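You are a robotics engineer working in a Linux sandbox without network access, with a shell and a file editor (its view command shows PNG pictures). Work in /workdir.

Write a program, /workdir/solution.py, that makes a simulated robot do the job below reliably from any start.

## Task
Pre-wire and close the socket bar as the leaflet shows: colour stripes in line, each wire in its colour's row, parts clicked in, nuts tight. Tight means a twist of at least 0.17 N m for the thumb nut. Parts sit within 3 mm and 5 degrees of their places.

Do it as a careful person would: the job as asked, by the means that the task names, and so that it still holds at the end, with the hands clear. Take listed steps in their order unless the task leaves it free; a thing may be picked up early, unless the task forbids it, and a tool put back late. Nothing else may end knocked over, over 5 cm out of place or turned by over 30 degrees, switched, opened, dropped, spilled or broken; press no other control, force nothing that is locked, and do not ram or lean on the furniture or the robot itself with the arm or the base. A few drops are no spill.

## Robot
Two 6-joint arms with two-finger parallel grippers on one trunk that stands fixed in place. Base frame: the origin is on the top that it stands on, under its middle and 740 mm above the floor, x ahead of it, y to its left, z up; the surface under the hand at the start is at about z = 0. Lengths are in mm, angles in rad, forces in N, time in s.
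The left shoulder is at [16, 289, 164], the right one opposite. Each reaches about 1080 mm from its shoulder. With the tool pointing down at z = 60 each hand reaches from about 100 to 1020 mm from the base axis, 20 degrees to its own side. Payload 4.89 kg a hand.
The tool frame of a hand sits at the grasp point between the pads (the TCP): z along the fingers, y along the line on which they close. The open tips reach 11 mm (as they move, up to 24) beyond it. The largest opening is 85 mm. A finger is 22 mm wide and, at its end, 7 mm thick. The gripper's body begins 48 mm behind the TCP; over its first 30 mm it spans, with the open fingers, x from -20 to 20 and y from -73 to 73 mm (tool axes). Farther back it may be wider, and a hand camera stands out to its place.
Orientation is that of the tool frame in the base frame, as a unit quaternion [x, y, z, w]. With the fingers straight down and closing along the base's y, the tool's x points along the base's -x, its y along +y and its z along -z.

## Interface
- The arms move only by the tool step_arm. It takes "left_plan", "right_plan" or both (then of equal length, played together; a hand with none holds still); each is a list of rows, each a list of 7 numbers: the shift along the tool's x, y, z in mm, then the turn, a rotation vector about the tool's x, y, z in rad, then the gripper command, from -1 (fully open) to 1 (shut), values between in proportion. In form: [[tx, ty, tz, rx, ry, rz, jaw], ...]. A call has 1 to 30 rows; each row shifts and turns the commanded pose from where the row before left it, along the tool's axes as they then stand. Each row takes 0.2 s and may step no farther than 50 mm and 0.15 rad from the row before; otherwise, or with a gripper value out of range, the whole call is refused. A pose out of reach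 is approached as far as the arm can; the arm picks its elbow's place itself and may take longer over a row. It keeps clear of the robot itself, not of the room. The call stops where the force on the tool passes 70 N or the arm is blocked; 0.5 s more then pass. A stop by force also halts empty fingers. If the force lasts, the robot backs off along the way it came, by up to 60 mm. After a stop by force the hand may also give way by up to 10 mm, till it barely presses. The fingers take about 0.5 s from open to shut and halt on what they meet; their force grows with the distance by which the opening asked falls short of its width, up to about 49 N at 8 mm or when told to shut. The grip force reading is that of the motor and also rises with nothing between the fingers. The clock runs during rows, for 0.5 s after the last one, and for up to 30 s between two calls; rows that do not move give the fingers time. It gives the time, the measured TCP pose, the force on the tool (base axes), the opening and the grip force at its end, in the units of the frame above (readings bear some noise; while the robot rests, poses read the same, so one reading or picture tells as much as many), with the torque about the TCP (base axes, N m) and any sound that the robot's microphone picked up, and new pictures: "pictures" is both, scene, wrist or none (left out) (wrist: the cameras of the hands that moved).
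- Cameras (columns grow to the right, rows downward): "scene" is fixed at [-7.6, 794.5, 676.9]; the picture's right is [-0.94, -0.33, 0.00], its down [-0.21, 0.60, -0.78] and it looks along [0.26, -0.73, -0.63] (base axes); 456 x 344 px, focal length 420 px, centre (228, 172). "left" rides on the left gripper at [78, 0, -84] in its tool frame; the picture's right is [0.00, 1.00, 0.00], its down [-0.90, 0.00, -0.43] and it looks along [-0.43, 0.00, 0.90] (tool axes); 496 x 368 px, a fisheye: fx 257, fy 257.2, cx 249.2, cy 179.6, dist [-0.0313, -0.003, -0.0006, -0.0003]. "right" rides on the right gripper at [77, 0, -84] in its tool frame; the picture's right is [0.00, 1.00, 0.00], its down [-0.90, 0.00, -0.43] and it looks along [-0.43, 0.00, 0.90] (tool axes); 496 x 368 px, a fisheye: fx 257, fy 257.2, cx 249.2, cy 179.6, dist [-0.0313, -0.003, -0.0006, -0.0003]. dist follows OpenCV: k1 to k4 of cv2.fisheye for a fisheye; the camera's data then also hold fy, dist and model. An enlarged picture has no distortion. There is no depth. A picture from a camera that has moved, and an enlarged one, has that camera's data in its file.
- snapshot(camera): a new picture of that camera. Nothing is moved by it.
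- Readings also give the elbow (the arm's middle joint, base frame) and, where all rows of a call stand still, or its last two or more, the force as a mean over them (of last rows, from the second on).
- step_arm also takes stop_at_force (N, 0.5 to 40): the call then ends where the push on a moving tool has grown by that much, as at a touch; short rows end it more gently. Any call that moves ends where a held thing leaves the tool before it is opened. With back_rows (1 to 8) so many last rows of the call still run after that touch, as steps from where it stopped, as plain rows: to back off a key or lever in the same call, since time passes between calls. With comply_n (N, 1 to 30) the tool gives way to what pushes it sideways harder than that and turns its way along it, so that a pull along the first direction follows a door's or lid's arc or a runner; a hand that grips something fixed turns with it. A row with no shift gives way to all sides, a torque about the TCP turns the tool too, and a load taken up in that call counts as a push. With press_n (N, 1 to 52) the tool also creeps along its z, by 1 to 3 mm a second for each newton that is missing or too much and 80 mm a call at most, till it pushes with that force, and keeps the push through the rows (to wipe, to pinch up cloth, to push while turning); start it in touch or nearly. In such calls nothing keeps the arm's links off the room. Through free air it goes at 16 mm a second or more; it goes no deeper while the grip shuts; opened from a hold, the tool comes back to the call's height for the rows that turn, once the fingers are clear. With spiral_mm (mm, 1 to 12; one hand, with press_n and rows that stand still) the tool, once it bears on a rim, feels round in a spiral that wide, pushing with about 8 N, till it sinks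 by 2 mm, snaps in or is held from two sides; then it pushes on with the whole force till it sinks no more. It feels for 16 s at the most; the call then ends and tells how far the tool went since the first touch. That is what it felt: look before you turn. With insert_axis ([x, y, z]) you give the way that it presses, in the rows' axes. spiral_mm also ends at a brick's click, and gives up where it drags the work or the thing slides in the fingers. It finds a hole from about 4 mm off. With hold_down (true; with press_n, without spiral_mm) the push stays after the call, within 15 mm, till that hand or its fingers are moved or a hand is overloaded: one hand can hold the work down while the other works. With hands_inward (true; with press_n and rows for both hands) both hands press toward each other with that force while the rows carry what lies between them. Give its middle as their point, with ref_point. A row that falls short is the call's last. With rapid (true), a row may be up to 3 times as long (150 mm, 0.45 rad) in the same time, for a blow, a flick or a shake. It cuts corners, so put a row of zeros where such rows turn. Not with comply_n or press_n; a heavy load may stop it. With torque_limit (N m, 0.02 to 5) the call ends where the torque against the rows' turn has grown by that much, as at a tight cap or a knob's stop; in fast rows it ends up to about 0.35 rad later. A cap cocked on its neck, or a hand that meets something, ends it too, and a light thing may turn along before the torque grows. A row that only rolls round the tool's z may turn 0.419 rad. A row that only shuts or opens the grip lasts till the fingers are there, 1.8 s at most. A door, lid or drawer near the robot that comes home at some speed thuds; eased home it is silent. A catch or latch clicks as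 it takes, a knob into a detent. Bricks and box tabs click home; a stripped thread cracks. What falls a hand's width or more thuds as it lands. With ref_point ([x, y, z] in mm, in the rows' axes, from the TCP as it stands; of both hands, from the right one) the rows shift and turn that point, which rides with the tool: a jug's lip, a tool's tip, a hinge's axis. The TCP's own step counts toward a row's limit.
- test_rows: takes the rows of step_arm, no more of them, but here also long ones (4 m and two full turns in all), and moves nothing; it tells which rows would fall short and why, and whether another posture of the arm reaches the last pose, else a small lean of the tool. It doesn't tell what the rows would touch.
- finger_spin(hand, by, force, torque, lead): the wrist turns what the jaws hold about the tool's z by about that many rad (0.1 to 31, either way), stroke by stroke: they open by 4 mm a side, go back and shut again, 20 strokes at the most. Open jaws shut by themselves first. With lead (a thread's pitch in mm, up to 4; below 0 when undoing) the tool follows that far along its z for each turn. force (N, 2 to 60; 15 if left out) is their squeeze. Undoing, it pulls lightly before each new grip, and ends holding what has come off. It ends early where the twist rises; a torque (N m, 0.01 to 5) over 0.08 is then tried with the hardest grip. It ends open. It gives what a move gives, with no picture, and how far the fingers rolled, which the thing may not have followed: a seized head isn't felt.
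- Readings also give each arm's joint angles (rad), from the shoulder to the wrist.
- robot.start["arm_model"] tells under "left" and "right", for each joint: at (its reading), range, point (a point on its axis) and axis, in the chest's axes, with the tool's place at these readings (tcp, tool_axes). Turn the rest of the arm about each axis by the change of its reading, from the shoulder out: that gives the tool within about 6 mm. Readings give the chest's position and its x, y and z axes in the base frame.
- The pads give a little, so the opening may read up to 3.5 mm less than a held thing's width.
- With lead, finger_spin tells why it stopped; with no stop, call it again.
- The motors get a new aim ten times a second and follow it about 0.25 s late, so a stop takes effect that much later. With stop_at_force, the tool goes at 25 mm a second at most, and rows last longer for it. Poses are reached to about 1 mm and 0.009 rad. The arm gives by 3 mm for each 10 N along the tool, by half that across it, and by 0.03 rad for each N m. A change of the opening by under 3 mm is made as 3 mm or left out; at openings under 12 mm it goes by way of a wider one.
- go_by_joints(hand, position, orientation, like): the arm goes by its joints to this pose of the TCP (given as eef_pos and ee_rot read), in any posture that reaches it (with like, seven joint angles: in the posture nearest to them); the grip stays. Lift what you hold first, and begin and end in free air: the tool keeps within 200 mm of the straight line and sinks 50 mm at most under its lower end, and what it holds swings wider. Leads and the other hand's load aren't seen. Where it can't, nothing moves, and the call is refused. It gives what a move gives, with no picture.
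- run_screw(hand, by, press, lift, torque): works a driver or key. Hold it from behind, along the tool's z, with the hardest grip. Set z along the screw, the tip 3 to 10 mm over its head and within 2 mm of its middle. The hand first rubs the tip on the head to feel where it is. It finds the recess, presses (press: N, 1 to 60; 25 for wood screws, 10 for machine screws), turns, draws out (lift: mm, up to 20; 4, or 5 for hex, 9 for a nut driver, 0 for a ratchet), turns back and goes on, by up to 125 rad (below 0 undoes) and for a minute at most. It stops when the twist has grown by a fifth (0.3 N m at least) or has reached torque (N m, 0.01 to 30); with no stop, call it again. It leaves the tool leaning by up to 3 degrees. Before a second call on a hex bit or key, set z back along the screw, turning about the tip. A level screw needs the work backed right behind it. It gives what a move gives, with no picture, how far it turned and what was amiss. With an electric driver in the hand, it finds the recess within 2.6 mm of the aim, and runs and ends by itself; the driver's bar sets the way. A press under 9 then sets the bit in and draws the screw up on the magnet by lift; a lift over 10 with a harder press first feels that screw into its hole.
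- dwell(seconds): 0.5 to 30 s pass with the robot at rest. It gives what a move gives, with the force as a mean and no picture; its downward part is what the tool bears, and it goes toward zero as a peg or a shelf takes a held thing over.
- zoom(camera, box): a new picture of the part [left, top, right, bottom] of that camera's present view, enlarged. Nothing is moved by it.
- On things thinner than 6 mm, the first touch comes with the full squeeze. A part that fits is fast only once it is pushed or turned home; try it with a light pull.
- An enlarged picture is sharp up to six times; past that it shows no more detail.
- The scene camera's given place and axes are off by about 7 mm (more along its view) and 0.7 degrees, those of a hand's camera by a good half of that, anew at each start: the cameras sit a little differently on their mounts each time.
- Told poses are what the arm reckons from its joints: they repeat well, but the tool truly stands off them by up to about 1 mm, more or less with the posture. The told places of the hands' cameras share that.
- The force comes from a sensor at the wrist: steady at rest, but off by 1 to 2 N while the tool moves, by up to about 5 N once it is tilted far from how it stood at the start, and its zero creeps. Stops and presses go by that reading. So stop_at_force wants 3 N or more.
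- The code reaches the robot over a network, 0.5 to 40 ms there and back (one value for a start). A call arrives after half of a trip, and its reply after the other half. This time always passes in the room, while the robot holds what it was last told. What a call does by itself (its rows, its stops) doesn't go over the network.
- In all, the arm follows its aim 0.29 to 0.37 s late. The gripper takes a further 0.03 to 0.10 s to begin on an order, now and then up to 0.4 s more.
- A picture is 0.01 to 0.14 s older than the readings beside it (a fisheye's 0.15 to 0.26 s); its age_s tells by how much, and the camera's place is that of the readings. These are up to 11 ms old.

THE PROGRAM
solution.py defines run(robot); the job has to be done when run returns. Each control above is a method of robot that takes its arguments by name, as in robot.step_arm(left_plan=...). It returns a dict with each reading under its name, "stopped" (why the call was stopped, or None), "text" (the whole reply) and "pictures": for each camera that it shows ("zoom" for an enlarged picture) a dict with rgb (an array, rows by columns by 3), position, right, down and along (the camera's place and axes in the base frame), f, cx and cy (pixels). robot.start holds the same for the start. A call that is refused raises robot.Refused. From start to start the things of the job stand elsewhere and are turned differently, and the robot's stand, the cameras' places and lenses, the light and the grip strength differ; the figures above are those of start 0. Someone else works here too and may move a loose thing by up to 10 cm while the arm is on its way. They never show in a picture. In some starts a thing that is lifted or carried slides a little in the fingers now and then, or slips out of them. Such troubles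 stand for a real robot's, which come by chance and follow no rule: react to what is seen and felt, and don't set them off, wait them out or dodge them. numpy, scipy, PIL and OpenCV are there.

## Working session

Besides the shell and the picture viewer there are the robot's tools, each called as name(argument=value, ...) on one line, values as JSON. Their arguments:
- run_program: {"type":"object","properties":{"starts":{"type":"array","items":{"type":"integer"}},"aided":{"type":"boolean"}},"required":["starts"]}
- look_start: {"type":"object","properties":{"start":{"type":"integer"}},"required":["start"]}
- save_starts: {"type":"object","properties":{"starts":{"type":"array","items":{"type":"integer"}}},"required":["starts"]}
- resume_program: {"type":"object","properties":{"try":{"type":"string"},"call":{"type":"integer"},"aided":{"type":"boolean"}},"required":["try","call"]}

Start 0 reads:
time: 0.0
left_eef_pos: [549.3, 114.7, 339.3]
left_ee_rot: [0.0, 1.0, 0.0, -0.001]
left_ft_force: [0.0, 0.0, 0.0]
left_moment: [0.0, 0.0, 0.0]
left_opening: 85.2
left_grip_force: 0.2
left_joint angles: [0.323, 0.164, 0.0, 1.412, 1.574, 1.571, 0.323]
left_elbow: [122.9, 391.0, 583.1]
right_eef_pos: [561.4, -500.7, 298.9]
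right_ee_rot: [0.0, 1.0, 0.0, 0.0]
right_ft_force: [0.0, 0.0, 0.0]
right_moment: [0.0, 0.0, 0.0]
right_opening: 85.2
right_grip_force: 0.1
right_joint angles: [-0.428, 0.002, 0.0, 1.693, 1.695, 1.571, -0.428]
right_elbow: [64.1, -414.0, 588.8]
chest position: [-0.0, -0.0, 164.2]
chest axes: [[1.0, 0.0004, 0.0], [-0.0004, 1.0, 0.0], [0.0, 0.0, 1.0]]
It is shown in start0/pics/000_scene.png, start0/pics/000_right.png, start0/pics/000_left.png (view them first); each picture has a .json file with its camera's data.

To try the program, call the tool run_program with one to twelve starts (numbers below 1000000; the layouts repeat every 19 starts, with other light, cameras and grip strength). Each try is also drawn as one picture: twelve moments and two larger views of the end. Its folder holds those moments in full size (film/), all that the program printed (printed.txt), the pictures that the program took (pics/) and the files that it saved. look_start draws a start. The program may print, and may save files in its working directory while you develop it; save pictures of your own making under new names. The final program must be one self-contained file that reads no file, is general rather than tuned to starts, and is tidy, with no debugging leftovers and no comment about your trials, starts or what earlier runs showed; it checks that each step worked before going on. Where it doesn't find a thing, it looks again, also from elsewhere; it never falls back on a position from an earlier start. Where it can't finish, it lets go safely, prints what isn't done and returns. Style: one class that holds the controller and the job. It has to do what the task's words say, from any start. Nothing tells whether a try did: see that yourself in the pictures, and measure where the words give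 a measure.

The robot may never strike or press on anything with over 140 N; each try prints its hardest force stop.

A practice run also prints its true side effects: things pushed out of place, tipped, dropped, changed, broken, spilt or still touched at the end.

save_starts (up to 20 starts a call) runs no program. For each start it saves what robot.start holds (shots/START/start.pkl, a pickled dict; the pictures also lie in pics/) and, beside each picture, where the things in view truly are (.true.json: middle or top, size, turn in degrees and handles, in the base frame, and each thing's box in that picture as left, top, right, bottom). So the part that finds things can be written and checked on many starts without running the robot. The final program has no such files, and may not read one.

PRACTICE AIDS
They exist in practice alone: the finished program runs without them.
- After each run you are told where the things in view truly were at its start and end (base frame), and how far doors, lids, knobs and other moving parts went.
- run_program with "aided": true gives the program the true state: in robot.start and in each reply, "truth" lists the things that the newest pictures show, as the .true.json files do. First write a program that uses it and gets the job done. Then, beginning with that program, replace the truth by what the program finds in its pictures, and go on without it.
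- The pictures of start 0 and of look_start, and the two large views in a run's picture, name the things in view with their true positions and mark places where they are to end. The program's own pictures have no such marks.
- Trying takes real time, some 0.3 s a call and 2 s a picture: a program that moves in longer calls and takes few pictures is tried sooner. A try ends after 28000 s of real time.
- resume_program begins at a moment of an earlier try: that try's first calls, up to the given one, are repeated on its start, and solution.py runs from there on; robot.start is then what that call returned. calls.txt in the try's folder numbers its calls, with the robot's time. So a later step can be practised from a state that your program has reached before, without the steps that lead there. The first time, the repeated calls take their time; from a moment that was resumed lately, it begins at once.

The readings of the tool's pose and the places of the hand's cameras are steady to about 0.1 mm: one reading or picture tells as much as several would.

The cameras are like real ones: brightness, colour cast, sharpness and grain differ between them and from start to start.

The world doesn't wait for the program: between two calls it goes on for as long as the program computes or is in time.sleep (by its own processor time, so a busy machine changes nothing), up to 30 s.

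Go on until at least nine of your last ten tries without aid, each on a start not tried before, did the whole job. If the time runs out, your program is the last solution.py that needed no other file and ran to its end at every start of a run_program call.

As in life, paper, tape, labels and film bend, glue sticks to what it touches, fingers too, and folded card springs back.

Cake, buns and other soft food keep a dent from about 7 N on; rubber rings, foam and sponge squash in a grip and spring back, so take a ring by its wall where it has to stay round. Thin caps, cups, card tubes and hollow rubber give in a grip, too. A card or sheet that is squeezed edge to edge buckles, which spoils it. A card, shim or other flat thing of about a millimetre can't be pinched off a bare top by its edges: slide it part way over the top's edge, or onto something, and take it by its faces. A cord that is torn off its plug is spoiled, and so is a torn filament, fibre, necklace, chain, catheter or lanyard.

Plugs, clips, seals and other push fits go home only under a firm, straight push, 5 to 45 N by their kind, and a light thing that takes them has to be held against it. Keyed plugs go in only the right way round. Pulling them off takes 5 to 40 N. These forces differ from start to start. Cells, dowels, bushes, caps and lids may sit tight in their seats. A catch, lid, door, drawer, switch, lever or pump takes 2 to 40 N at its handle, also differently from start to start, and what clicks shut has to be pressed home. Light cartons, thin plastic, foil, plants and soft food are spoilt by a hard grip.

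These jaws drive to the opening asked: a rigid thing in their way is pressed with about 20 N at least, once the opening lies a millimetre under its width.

```bash
cd /workdir; ls -laR . | head -50; cat start0/pics/*.json; nproc; python3 -V
```

```text
.:
total 16
drwxr-xr-x  4 agent agent 4096 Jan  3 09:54 .
drwxr-xr-x 22 root  root  4096 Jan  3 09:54 ..
drwxr-xr-x  2 agent agent 4096 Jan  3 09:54 pics
drwxr-xr-x  3 agent agent 4096 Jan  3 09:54 start0

./pics:
total 8
drwxr-xr-x 2 agent agent 4096 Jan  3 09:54 .
drwxr-xr-x 4 agent agent 4096 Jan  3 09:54 ..

./start0:
total 12
drwxr-xr-x 3 agent agent 4096 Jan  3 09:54 .
drwxr-xr-x 4 agent agent 4096 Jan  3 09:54 ..
drwxr-xr-x 2 agent agent 4096 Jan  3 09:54 pics

./start0/pics:
total 772
drwxr-xr-x 2 agent agent   4096 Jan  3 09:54 .
drwxr-xr-x 3 agent agent   4096 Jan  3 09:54 ..
-rw-r--r-- 1 agent agent    268 Jan  1  1970 000_left.json
-rw-r--r-- 1 agent agent 244118 Jan  1  1970 000_left.png
-rw-r--r-- 1 agent agent    271 Jan  1  1970 000_right.json
-rw-r--r-- 1 agent agent 251964 Jan  1  1970 000_right.png
-rw-r--r-- 1 agent agent    195 Jan  1  1970 000_scene.json
-rw-r--r-- 1 agent agent 268084 Jan  1  1970 000_scene.png
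{"position": [469.6, 116.5, 423.7], "right": [-0.001, 1.0, 0.001], "down": [0.9033, 0.0004, 0.4291], "along": [0.4291, 0.0013, -0.9033], "f": 257.0, "cx": 249.2, "cy": 179.6, "fy": 257.2, "dist": [-0.0313, -0.003, -0.0006, -0.0003], "model": "fisheye", "age_s": 0.186}{"position": [485.2, -500.6, 382.6], "right": [-0.0013, 1.0, 0.0001], "down": [0.9027, 0.0012, 0.4303], "along": [0.4303, 0.0006, -0.9027], "f": 257.0, "cx": 249.2, "cy": 179.6, "fy": 257.2, "dist": [-0.0313, -0.003, -0.0006, -0.0003], "model": "fisheye", "age_s": 0.237}{"position": [-7.6, 794.5, 676.9], "right": [-0.9426, -0.3338, 0.0], "down": [-0.2109, 0.5956, -0.7751], "along": [0.2588, -0.7307, -0.6318], "f": 419.8, "cx": 228.0, "cy": 172.0, "age_s": 0.112}2
Python 3.13.15
```

View /workdir/start0/pics/000_scene.png

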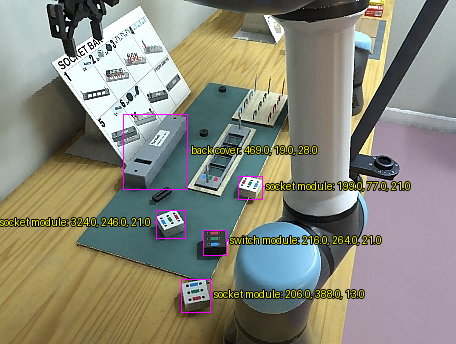

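View /workdir/start0/pics/000_right.png

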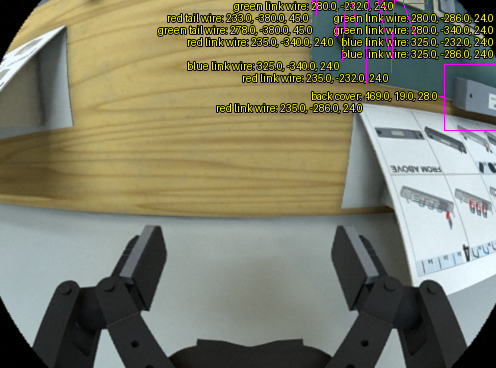

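View /workdir/start0/pics/000_left.png

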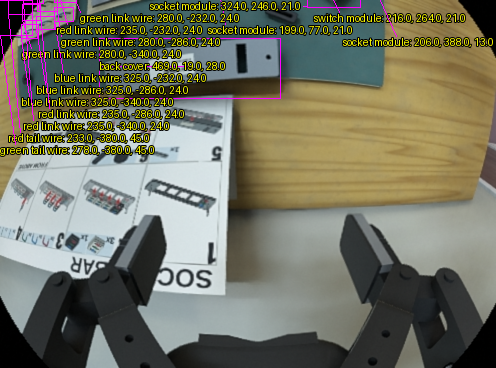

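save_starts(starts=[0,1,2,3,4,5,6,7,8,9,10,11,12,13,14,15,16,17,18])

```text
shots/0: start.pkl, pics/000_scene.true.json, pics/000_right.true.json, pics/000_left.true.json
shots/1: start.pkl, pics/000_scene.true.json, pics/000_right.true.json, pics/000_left.true.json
shots/2: start.pkl, pics/000_scene.true.json, pics/000_right.true.json, pics/000_left.true.json
shots/3: start.pkl, pics/000_scene.true.json, pics/000_right.true.json, pics/000_left.true.json
shots/4: start.pkl, pics/000_scene.true.json, pics/000_right.true.json, pics/000_left.true.json
shots/5: start.pkl, pics/000_scene.true.json, pics/000_right.true.json, pics/000_left.true.json
shots/6: start.pkl, pics/000_scene.true.json, pics/000_right.true.json, pics/000_left.true.json
shots/7: start.pkl, pics/000_scene.true.json, pics/000_right.true.json, pics/000_left.true.json
shots/8: start.pkl, pics/000_scene.true.json, pics/000_right.true.json, pics/000_left.true.json
shots/9: start.pkl, pics/000_scene.true.json, pics/000_right.true.json, pics/000_left.true.json
shots/10: start.pkl, pics/000_scene.true.json, pics/000_right.true.json, pics/000_left.true.json
shots/11: start.pkl, pics/000_scene.true.json, pics/000_right.true.json, pics/000_left.true.json
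shots/12: start.pkl, pics/000_scene.true.json, pics/000_right.true.json, pics/000_left.true.json
shots/13: start.pkl, pics/000_scene.true.json, pics/000_right.true.json, pics/000_left.true.json
shots/14: start.pkl, pics/000_scene.true.json, pics/000_right.true.json, pics/000_left.true.json
shots/15: start.pkl, pics/000_scene.true.json, pics/000_right.true.json, pics/000_left.true.json
shots/16: start.pkl, pics/000_scene.true.json, pics/000_right.true.json, pics/000_left.true.json
shots/17: start.pkl, pics/000_scene.true.json, pics/000_right.true.json, pics/000_left.true.json
shots/18: start.pkl, pics/000_scene.true.json, pics/000_right.true.json, pics/000_left.true.json
```

look_start(start=1)

```text
time: 0.0
left_eef_pos: [558.0, -58.7, 307.3]
left_ee_rot: [-0.001, 1.0, 0.0, 0.0]
left_ft_force: [0.0, 0.0, 0.0]
left_moment: [0.0, 0.0, 0.0]
left_opening: 85.1
left_grip_force: 0.1
left_joint angles: [0.571, 0.452, 0.0, 1.11, 1.562, 1.571, 0.571]
left_elbow: [211.9, 314.0, 546.3]
right_eef_pos: [207.9, -916.9, 251.0]
right_ee_rot: [0.0, 1.0, -0.001, 0.0]
right_ft_force: [0.0, 0.0, 0.0]
right_moment: [0.0, 0.0, 0.0]
right_opening: 85.1
right_grip_force: 0.0
right_joint angles: [-1.543, 0.049, 0.0, 1.768, 1.819, 1.571, -1.545]
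right_elbow: [68.2, -439.9, 588.9]
chest position: [-0.1, -0.1, 164.0]
chest axes: [[1.0, 0.0004, 0.0], [-0.0004, 1.0, 0.0], [0.0, 0.0, 1.0]]
head pan, tilt: [-0.089, 1.127]
pictures: runs/002_start1/pics/000_scene.png, runs/002_start1/pics/000_right.png, runs/002_start1/pics/000_left.png
```

```bash
cd /workdir; ls shots/0 shots/0/pics; cat shots/0/pics/000_scene.true.json; echo; cat shots/0/pics/000_left.true.json; echo; python3 -c "
import pickle
s=pickle.load(open('shots/0/start.pkl','rb'))
for k,v in s.items():
    if k=='pictures':
        for c,p in v.items(): print(c,{kk:(vv if kk!='rgb' else vv.shape) for kk,vv in p.items()})
    else: print(k,v)
"
```

```text
shots/0:
pics
start.pkl

shots/0/pics:
000_left.json
000_left.png
000_left.true.json
000_right.json
000_right.png
000_right.true.json
000_scene.json
000_scene.png
000_scene.true.json
{"time_s": 0.0, "things": [{"name": "back cover", "centre": [469.0, 19.0, 28.0], "size": [272.0, 58.0, 41.0], "yaw": -87.0, "tilt": 0, "foot_top_z": [8.0, 49.0], "box": [123, 114, 187, 189]}, {"name": "switch module", "centre": [216.0, 264.0, 21.0], "size": [45.0, 45.0, 26.0], "yaw": 23.0, "tilt": 0, "foot_top_z": [8.0, 34.0], "box": [203, 230, 226, 255]}, {"name": "socket module", "centre": [199.0, 77.0, 21.0], "size": [45.0, 45.0, 26.0], "yaw": 88.0, "tilt": 0, "foot_top_z": [8.0, 34.0], "box": [238, 176, 262, 199]}, {"name": "socket module", "centre": [324.0, 246.0, 21.0], "size": [45.0, 45.0, 26.0], "yaw": -41.0, "tilt": 0, "foot_top_z": [8.0, 34.0], "box": [156, 210, 185, 238]}, {"name": "socket module", "centre": [206.0, 388.0, 13.0], "size": [45.0, 45.0, 26.0], "yaw": -147.0, "tilt": 0, "foot_top_z": [0.0, 26.0], "box": [181, 279, 210, 312]}, {"name": "green link wire", "centre": [280.0, -232.0, 24.0], "size": [29.0,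 4.0, 31.0], "yaw": -90.0, "tilt": 0, "foot_top_z": [8.0, 39.0]}, {"name": "green link wire", "centre": [280.0, -286.0, 24.0], "size": [29.0, 4.0, 31.0], "yaw": -90.0, "tilt": 0, "foot_top_z": [8.0, 39.0]}, {"name": "green link wire", "centre": [280.0, -340.0, 24.0], "size": [29.0, 4.0, 31.0], "yaw": -90.0, "tilt": 0, "foot_top_z": [8.0, 39.0]}, {"name": "blue link wire", "centre": [325.0, -232.0, 24.0], "size": [29.0, 4.0, 31.0], "yaw": -90.0, "tilt": 0, "foot_top_z": [8.0, 39.0]}, {"name": "blue link wire", "centre": [325.0, -286.0, 24.0], "size": [29.0, 4.0, 31.0], "yaw": -90.0, "tilt": 0, "foot_top_z": [8.0, 39.0]}, {"name": "blue link wire", "centre": [325.0, -340.0, 24.0], "size": [29.0, 4.0, 31.0], "yaw": -90.0, "tilt": 0, "foot_top_z": [8.0, 39.0]}, {"name": "red link wire", "centre": [235.0, -232.0, 24.0], "size": [29.0, 4.0, 31.0], "yaw": -90.0, "tilt": 0, "foot_top_z": [8.0, 39.0]}, {"name": "red link wire", "centre": [235.0, -286.0, 24.0], "size": [29.0, 4.0, 31.0], "yaw": -90.0, "tilt": 0, "foot_top_z": [8.0, 39.0]}, {"name": "red link wire", "centre": [235.0, -340.0, 24.0], "size": [29.0, 4.0, 31.0], "yaw": -90.0, "tilt": 0, "foot_top_z": [8.0, 39.0]}, {"name": "red tail wire", "centre": [233.0, -380.0, 45.0], "size": [4.0, 4.0, 75.0], "yaw": -90.0, "tilt": 4, "foot_top_z": [8.0, 83.0]}, {"name": "green tail wire", "centre": [278.0, -380.0, 45.0], "size": [4.0, 4.0, 75.0], "yaw": -90.0, "tilt": 4, "foot_top_z": [8.0, 83.0]}]}
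{"time_s": 0.0, "things": [{"name": "back cover", "centre": [469.0, 19.0, 28.0], "size": [272.0, 58.0, 41.0], "yaw": -87.0, "tilt": 0, "foot_top_z": [8.0, 49.0], "box": [99, 38, 280, 98]}, {"name": "switch module", "centre": [216.0, 264.0, 21.0], "size": [45.0, 45.0, 26.0], "yaw": 23.0, "tilt": 0, "foot_top_z": [8.0, 34.0], "box": [314, -81, 364, -42]}, {"name": "socket module", "centre": [199.0, 77.0, 21.0], "size": [45.0, 45.0, 26.0], "yaw": 88.0, "tilt": 0, "foot_top_z": [8.0, 34.0], "box": [208, -90, 242, -65]}, {"name": "socket module", "centre": [324.0, 246.0, 21.0], "size": [45.0, 45.0, 26.0], "yaw": -41.0, "tilt": 0, "foot_top_z": [8.0, 34.0], "box": [307, -37, 360, 7]}, {"name": "socket module", "centre": [206.0, 388.0, 13.0], "size": [45.0, 45.0, 26.0], "yaw": -147.0, "tilt": 0, "foot_top_z": [0.0, 26.0], "box": [370, -70, 423, -22]}, {"name": "green link wire", "centre": [280.0, -232.0, 24.0], "size": [29.0, 4.0, 31.0], "yaw": -90.0, "tilt": 0, "foot_top_z": [8.0, 39.0], "box": [54, -14, 76, 2]}, {"name": "green link wire", "centre": [280.0, -286.0, 24.0], "size": [29.0, 4.0, 31.0], "yaw": -90.0, "tilt": 0, "foot_top_z": [8.0, 39.0], "box": [37, -5, 57, 11]}, {"name": "green link wire", "centre": [280.0, -340.0, 24.0], "size": [29.0, 4.0, 31.0], "yaw": -90.0, "tilt": 0, "foot_top_z": [8.0, 39.0], "box": [22, 4, 40, 20]}, {"name": "blue link wire", "centre": [325.0, -232.0, 24.0], "size": [29.0, 4.0, 31.0], "yaw": -90.0, "tilt": 0, "foot_top_z": [8.0, 39.0], "box": [54, 7, 73, 21]}, {"name": "blue link wire", "centre": [325.0, -286.0, 24.0], "size": [29.0, 4.0, 31.0], "yaw": -90.0, "tilt": 0, "foot_top_z": [8.0, 39.0], "box": [36, 16, 54, 29]}, {"name": "blue link wire", "centre": [325.0, -340.0, 24.0], "size": [29.0, 4.0, 31.0], "yaw": -90.0, "tilt": 0, "foot_top_z":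 [8.0, 39.0], "box": [21, 24, 38, 38]}, {"name": "red link wire", "centre": [235.0, -232.0, 24.0], "size": [29.0, 4.0, 31.0], "yaw": -90.0, "tilt": 0, "foot_top_z": [8.0, 39.0], "box": [56, -33, 79, -16]}, {"name": "red link wire", "centre": [235.0, -286.0, 24.0], "size": [29.0, 4.0, 31.0], "yaw": -90.0, "tilt": 0, "foot_top_z": [8.0, 39.0], "box": [38, -24, 60, -6]}, {"name": "red link wire", "centre": [235.0, -340.0, 24.0], "size": [29.0, 4.0, 31.0], "yaw": -90.0, "tilt": 0, "foot_top_z": [8.0, 39.0], "box": [23, -15, 43, 3]}, {"name": "red tail wire", "centre": [233.0, -380.0, 45.0], "size": [4.0, 4.0, 75.0], "yaw": -90.0, "tilt": 4, "foot_top_z": [8.0, 83.0], "box": [8, -12, 32, 14]}, {"name": "green tail wire", "centre": [278.0, -380.0, 45.0], "size": [4.0, 4.0, 75.0], "yaw": -90.0, "tilt": 4, "foot_top_z": [8.0, 83.0], "box": [-1, 0, 32, 35]}]}
stopped None
text time: 0.0
left_eef_pos: [549.3, 114.7, 339.3]
left_ee_rot: [0.0, 1.0, 0.0, -0.001]
left_ft_force: [0.0, 0.0, 0.0]
left_moment: [0.0, 0.0, 0.0]
left_opening: 85.2
left_grip_force: 0.2
left_joint angles: [0.323, 0.164, 0.0, 1.412, 1.574, 1.571, 0.323]
left_elbow: [122.9, 391.0, 583.1]
right_eef_pos: [561.4, -500.7, 298.9]
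right_ee_rot: [0.0, 1.0, 0.0, 0.0]
right_ft_force: [0.0, 0.0, 0.0]
right_moment: [0.0, 0.0, 0.0]
right_opening: 85.2
right_grip_force: 0.1
right_joint angles: [-0.428, 0.002, 0.0, 1.693, 1.695, 1.571, -0.428]
right_elbow: [64.1, -414.0, 588.8]
chest position: [-0.0, -0.0, 164.2]
chest axes: [[1.0, 0.0004, 0.0], [-0.0004, 1.0, 0.0], [0.0, 0.0, 1.0]]
time 0.0
left_eef_pos [549.3, 114.7, 339.3]
left_ee_rot [0.0, 1.0, 0.0, -0.001]
left_ft_force [0.0, 0.0, 0.0]
left_moment [0.0, 0.0, 0.0]
left_opening 85.2
left_grip_force 0.2
left_joint angles [0.323, 0.164, 0.0, 1.412, 1.574, 1.571, 0.323]
left_elbow [122.9, 391.0, 583.1]
right_eef_pos [561.4, -500.7, 298.9]
right_ee_rot [0.0, 1.0, 0.0, 0.0]
right_ft_force [0.0, 0.0, 0.0]
right_moment [0.0, 0.0, 0.0]
right_opening 85.2
right_grip_force 0.1
right_joint angles [-0.428, 0.002, 0.0, 1.693, 1.695, 1.571, -0.428]
right_elbow [64.1, -414.0, 588.8]
chest position [-0.0, -0.0, 164.2]
chest axes [[1.0, 0.0004, 0.0], [-0.0004, 1.0, 0.0], [0.0, 0.0, 1.0]]
scene {'position': array([ -7.6, 794.5, 676.9]), 'right': array([-0.9426, -0.3338,  0.    ]), 'down': array([-0.2109,  0.5956, -0.7751]), 'along': array([ 0.2588, -0.7307, -0.6318]), 'f': 419.8, 'cx': 228.0, 'cy': 172.0, 'age_s': 0.112, 'rgb': (344, 456, 3)}
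right {'position': array([ 485.2, -500.6,  382.6]), 'right': array([-1.3e-03,  1.0e+00,  1.0e-04]), 'down': array([0.9027, 0.0012, 0.4303]), 'along': array([ 4.303e-01,  6.000e-04, -9.027e-01]), 'f': 257.0, 'cx': 249.2, 'cy': 179.6, 'fy': 257.2, 'dist': array([-0.0313, -0.003 , -0.0006, -0.0003]), 'model': 'fisheye', 'age_s': 0.237, 'rgb': (368, 496, 3)}
left {'position': array([469.6, 116.5, 423.7]), 'right': array([-0.001,  1.   ,  0.001]), 'down': array([9.033e-01, 4.000e-04, 4.291e-01]), 'along': array([ 0.4291,  0.0013, -0.9033]), 'f': 257.0, 'cx': 249.2, 'cy': 179.6, 'fy': 257.2, 'dist': array([-0.0313, -0.003 , -0.0006, -0.0003]), 'model': 'fisheye', 'age_s': 0.186, 'rgb': (368, 496, 3)}
arm_model {'left': {'at': [0.32358, 0.16371, 0.0, 1.41197, 1.57464, 1.57062, 0.32323], 'range': [[-2.96706, 2.96706], [-1.65806, 1.95477], [0.0, 0.0], [0.03491, 2.86234], [-1.15192, 4.76475], [-2.96706, 2.96706], [-3.05433, 3.05433]], 'point': [[60.0, 420.0, 0.0], [16.1, 289.2, 0.0], [16.1, 289.2, 0.0], [123.4, 391.3, 419.4], [495.1, 266.7, 417.4], [454.7, 146.3, 417.4], [549.4, 114.5, 317.3]], 'axis': [[0.0, 0.0, -1.0], [0.318, 0.9481, 0.0], [0.0, 0.0, 0.0], [0.318, 0.9481, 0.0], [-0.318, -0.9481, 0.0], [0.9481, -0.318, -0.001], [0.001, -0.0002, 1.0]], 'slides': [False, False, False, False, False, False, False], 'tcp': [549.2, 114.5, 175.3], 'tool_axes': [[-1.0, 0.0003, 0.001], [0.0003, 1.0, 0.0002], [-0.001, 0.0002, -1.0]]}, 'right': {'at': [-0.42726, 0.00157, 0.0, 1.69297, 1.69524, 1.5708, -0.42743], 'range': [[-2.96706, 2.96706], [-1.65806, 1.95477], [0.0, 0.0], [0.03491, 2.86234], [-1.15192, 4.76475], [-2.96706, 2.96706], [-3.05433, 3.05433]], 'point': [[60.0, -420.0, 0.0], [117.2, -294.4, 0.0], [117.2, -294.4, 0.0], [63.5, -413.9, 425.0], [417.6, -575.1, 376.7], [470.2, -459.5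, 376.7], [561.3, -501.0, 276.7]], 'axis': [[0.0, 0.0, 1.0], [0.4144, 0.9101, 0.0], [0.0, 0.0, 0.0], [0.4144, 0.9101, 0.0], [-0.4144, -0.9101, 0.0], [-0.9101, 0.4144, -0.0007], [0.0006, -0.0002, -1.0]], 'slides': [False, False, False, False, False, False, False], 'tcp': [561.4, -501.0, 134.7], 'tool_axes': [[-1.0, -0.0001, -0.0006], [-0.0001, 1.0, -0.0002], [0.0006, -0.0002, -1.0]]}}
```

View /workdir/runs/002_start1/pics/000_scene.png

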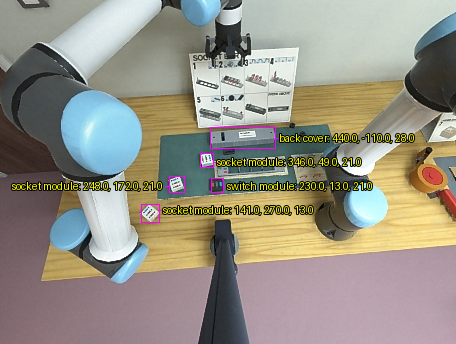

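```bash
cd /workdir; mkdir -p dev; cat > dev/mont.py <<'E'
import pickle,json,numpy as np,cv2
ims=[]
for i in range(19):
    s=pickle.load(open(f'shots/{i}/start.pkl','rb'))
    p=s['pictures']['scene']
    im=cv2.resize(p['rgb'][:,:,::-1].copy(),(456,344))
    cv2.putText(im,str(i),(5,20),0,0.7,(0,0,255),2)
    ims.append(im)
    print(i,list(s['pictures']),p['rgb'].shape,p['position'],p['f'],'L',s['left_eef_pos'],'R',s['right_eef_pos'],s['chest position'], s['pictures']['left']['rgb'].shape,s['pictures']['left']['f'],s['pictures']['left'].get('model'))
    am=s['arm_model']
    print('    ',am['left']['point'][0],am['right']['point'][0])
ims.append(np.zeros_like(ims[0]))
cv2.imwrite('dev/m1.png',np.vstack([np.hstack(ims[r*4:r*4+4]) for r in range(3)]))
cv2.imwrite('dev/m2.png',np.vstack([np.hstack(ims[r*4:r*4+4]) for r in range(3,5)]))
E
python3 dev/mont.py
```

```text
0 ['scene', 'right', 'left'] (344, 456, 3) [ -7.6 794.5 676.9] 419.8 L [549.3, 114.7, 339.3] R [561.4, -500.7, 298.9] [-0.0, -0.0, 164.2] (368, 496, 3) 257.0 fisheye
     [60.0, 420.0, 0.0] [60.0, -420.0, 0.0]
1 ['scene', 'right', 'left'] (344, 456, 3) [-95.6  -5.8 835.1] 224.2 L [558.0, -58.7, 307.3] R [207.9, -916.9, 251.0] [-0.1, -0.1, 164.0] (368, 496, 3) 257.0 fisheye
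     [60.0, 420.0, 0.0] [60.0, -420.0, 0.0]
2 ['scene', 'right', 'left'] (344, 456, 3) [  46.1  158.9 1060.8] 331.7 L [465.2, 95.6, 355.2] R [513.1, -282.0, 272.0] [0.1, -0.1, 164.0] (368, 496, 3) 257.0 fisheye
     [60.0, 420.0, 0.0] [60.0, -420.0, 0.0]
3 ['scene', 'right', 'left'] (344, 456, 3) [-89.6  21.9 843.5] 193.7 L [552.4, 97.9, 292.4] R [489.0, -274.8, 302.3] [-0.1, -0.0, 164.0] (368, 496, 3) 257.0 fisheye
     [60.0, 420.0, 0.0] [60.0, -420.0, 0.0]
4 ['scene', 'right', 'left'] (344, 456, 3) [ -98.4 1080.8  914.8] 472.6 L [530.3, 181.9, 321.7] R [532.5, -340.7, 331.1] [-0.1, -0.1, 164.0] (368, 496, 3) 257.0 fisheye
     [60.0, 420.0, 0.0] [60.0, -420.0, 0.0]
5 ['scene', 'right', 'left'] (344, 456, 3) [ -42.5   12.6 1071.4] 313.3 L [593.2, 367.7, 295.7] R [616.1, -202.5, 289.7] [-0.1, 0.0, 164.1] (368, 496, 3) 257.0 fisheye
     [60.0, 420.0, 0.0] [60.0, -420.0, 0.0]
6 ['scene', 'right', 'left'] (344, 456, 3) [-491.4  925.2  892.8] 472.6 L [639.0, 271.5, 297.2] R [599.8, -305.1, 296.3] [0.1, -0.0, 164.1] (368, 496, 3) 257.0 fisheye
     [60.0, 420.0, 0.0] [60.0, -420.0, 0.0]
7 ['scene', 'right', 'left'] (344, 456, 3) [  74.9  241.4 1090.5] 344.1 L [553.6, 91.9, 263.5] R [563.0, -452.0, 256.5] [0.0, 0.0, 163.9] (368, 496, 3) 257.0 fisheye
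     [60.0, 420.0, 0.0] [60.0, -420.0, 0.0]
8 ['scene', 'right', 'left'] (344, 456, 3) [ -4.1 891.5 500.5] 456.5 L [628.9, 56.0, 283.1] R [616.9, -412.1, 288.7] [-0.0, 0.1, 163.9] (368, 496, 3) 257.0 fisheye
     [60.0, 420.0, 0.0] [60.0, -420.0, 0.0]
9 ['scene', 'right', 'left'] (344, 456, 3) [  45.6 -663.   632.9] 415.3 L [528.6, 188.3, 328.2] R [530.2, -183.2, 328.4] [0.1, -0.0, 164.2] (368, 496, 3) 257.0 fisheye
     [60.0, 420.0, 0.0] [60.0, -420.0, 0.0]
10 ['scene', 'right', 'left'] (344, 456, 3) [  62.8 -395.6  880. ] 379.3 L [597.6, 209.4, 306.0] R [505.1, -243.1, 355.5] [0.0, 0.0, 163.7] (368, 496, 3) 257.0 fisheye
     [60.0, 420.0, 0.0] [60.0, -420.0, 0.0]
11 ['scene', 'right', 'left'] (344, 456, 3) [ 22.8 892.6 620. ] 421.0 L [497.8, 259.0, 251.5] R [538.4, -158.3, 351.8] [0.1, 0.1, 163.9] (368, 496, 3) 257.0 fisheye
     [60.0, 420.0, 0.0] [60.0, -420.0, 0.0]
12 ['scene', 'right', 'left'] (344, 456, 3) [  1.7 779.1 728.2] 422.0 L [541.8, 145.9, 275.3] R [499.9, -326.3, 312.9] [0.0, -0.0, 164.1] (368, 496, 3) 257.0 fisheye
     [60.0, 420.0, 0.0] [60.0, -420.0, 0.0]
13 ['scene', 'right', 'left'] (344, 456, 3) [-2.0600e+01 -6.0000e-01  1.0372e+03] 384.9 L [498.5, 256.8, 278.6] R [531.4, -178.6, 326.0] [-0.0, 0.1, 164.0] (368, 496, 3) 257.0 fisheye
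     [60.0, 420.0, 0.0] [60.0, -420.0, 0.0]
14 ['scene', 'right', 'left'] (344, 456, 3) [-310.   905.2  862.2] 472.6 L [629.3, 222.0, 299.3] R [515.0, -319.7, 327.1] [0.0, 0.1, 164.1] (368, 496, 3) 257.0 fisheye
     [60.0, 420.0, 0.0] [60.0, -420.0, 0.0]
15 ['scene', 'right', 'left'] (344, 456, 3) [  83.2 -690.   747.3] 360.2 L [558.1, 61.0, 349.7] R [502.0, -370.3, 325.0] [-0.1, -0.0, 164.0] (368, 496, 3) 257.0 fisheye
     [60.0, 420.0, 0.0] [60.0, -420.0, 0.0]
16 ['scene', 'right', 'left'] (344, 456, 3) [  18.9 -126.6 1081.9] 365.8 L [560.3, 26.8, 344.1] R [478.6, -443.8, 321.0] [0.1, 0.1, 163.8] (368, 496, 3) 257.0 fisheye
     [60.0, 420.0, 0.0] [60.0, -420.0, 0.0]
17 ['scene', 'right', 'left'] (344, 456, 3) [-228.4  577.1  789.2] 472.6 L [543.9, 136.5, 282.7] R [632.3, -339.0, 323.3] [0.1, -0.0, 163.9] (368, 496, 3) 257.0 fisheye
     [60.0, 420.0, 0.0] [60.0, -420.0, 0.0]
18 ['scene', 'right', 'left'] (344, 456, 3) [-441.2 -946.3 1387.8] 472.6 L [559.3, 36.2, 315.6] R [522.9, -387.4, 355.1] [0.1, -0.1, 164.0] (368, 496, 3) 257.0 fisheye
     [60.0, 420.0, 0.0] [60.0, -420.0, 0.0]
```

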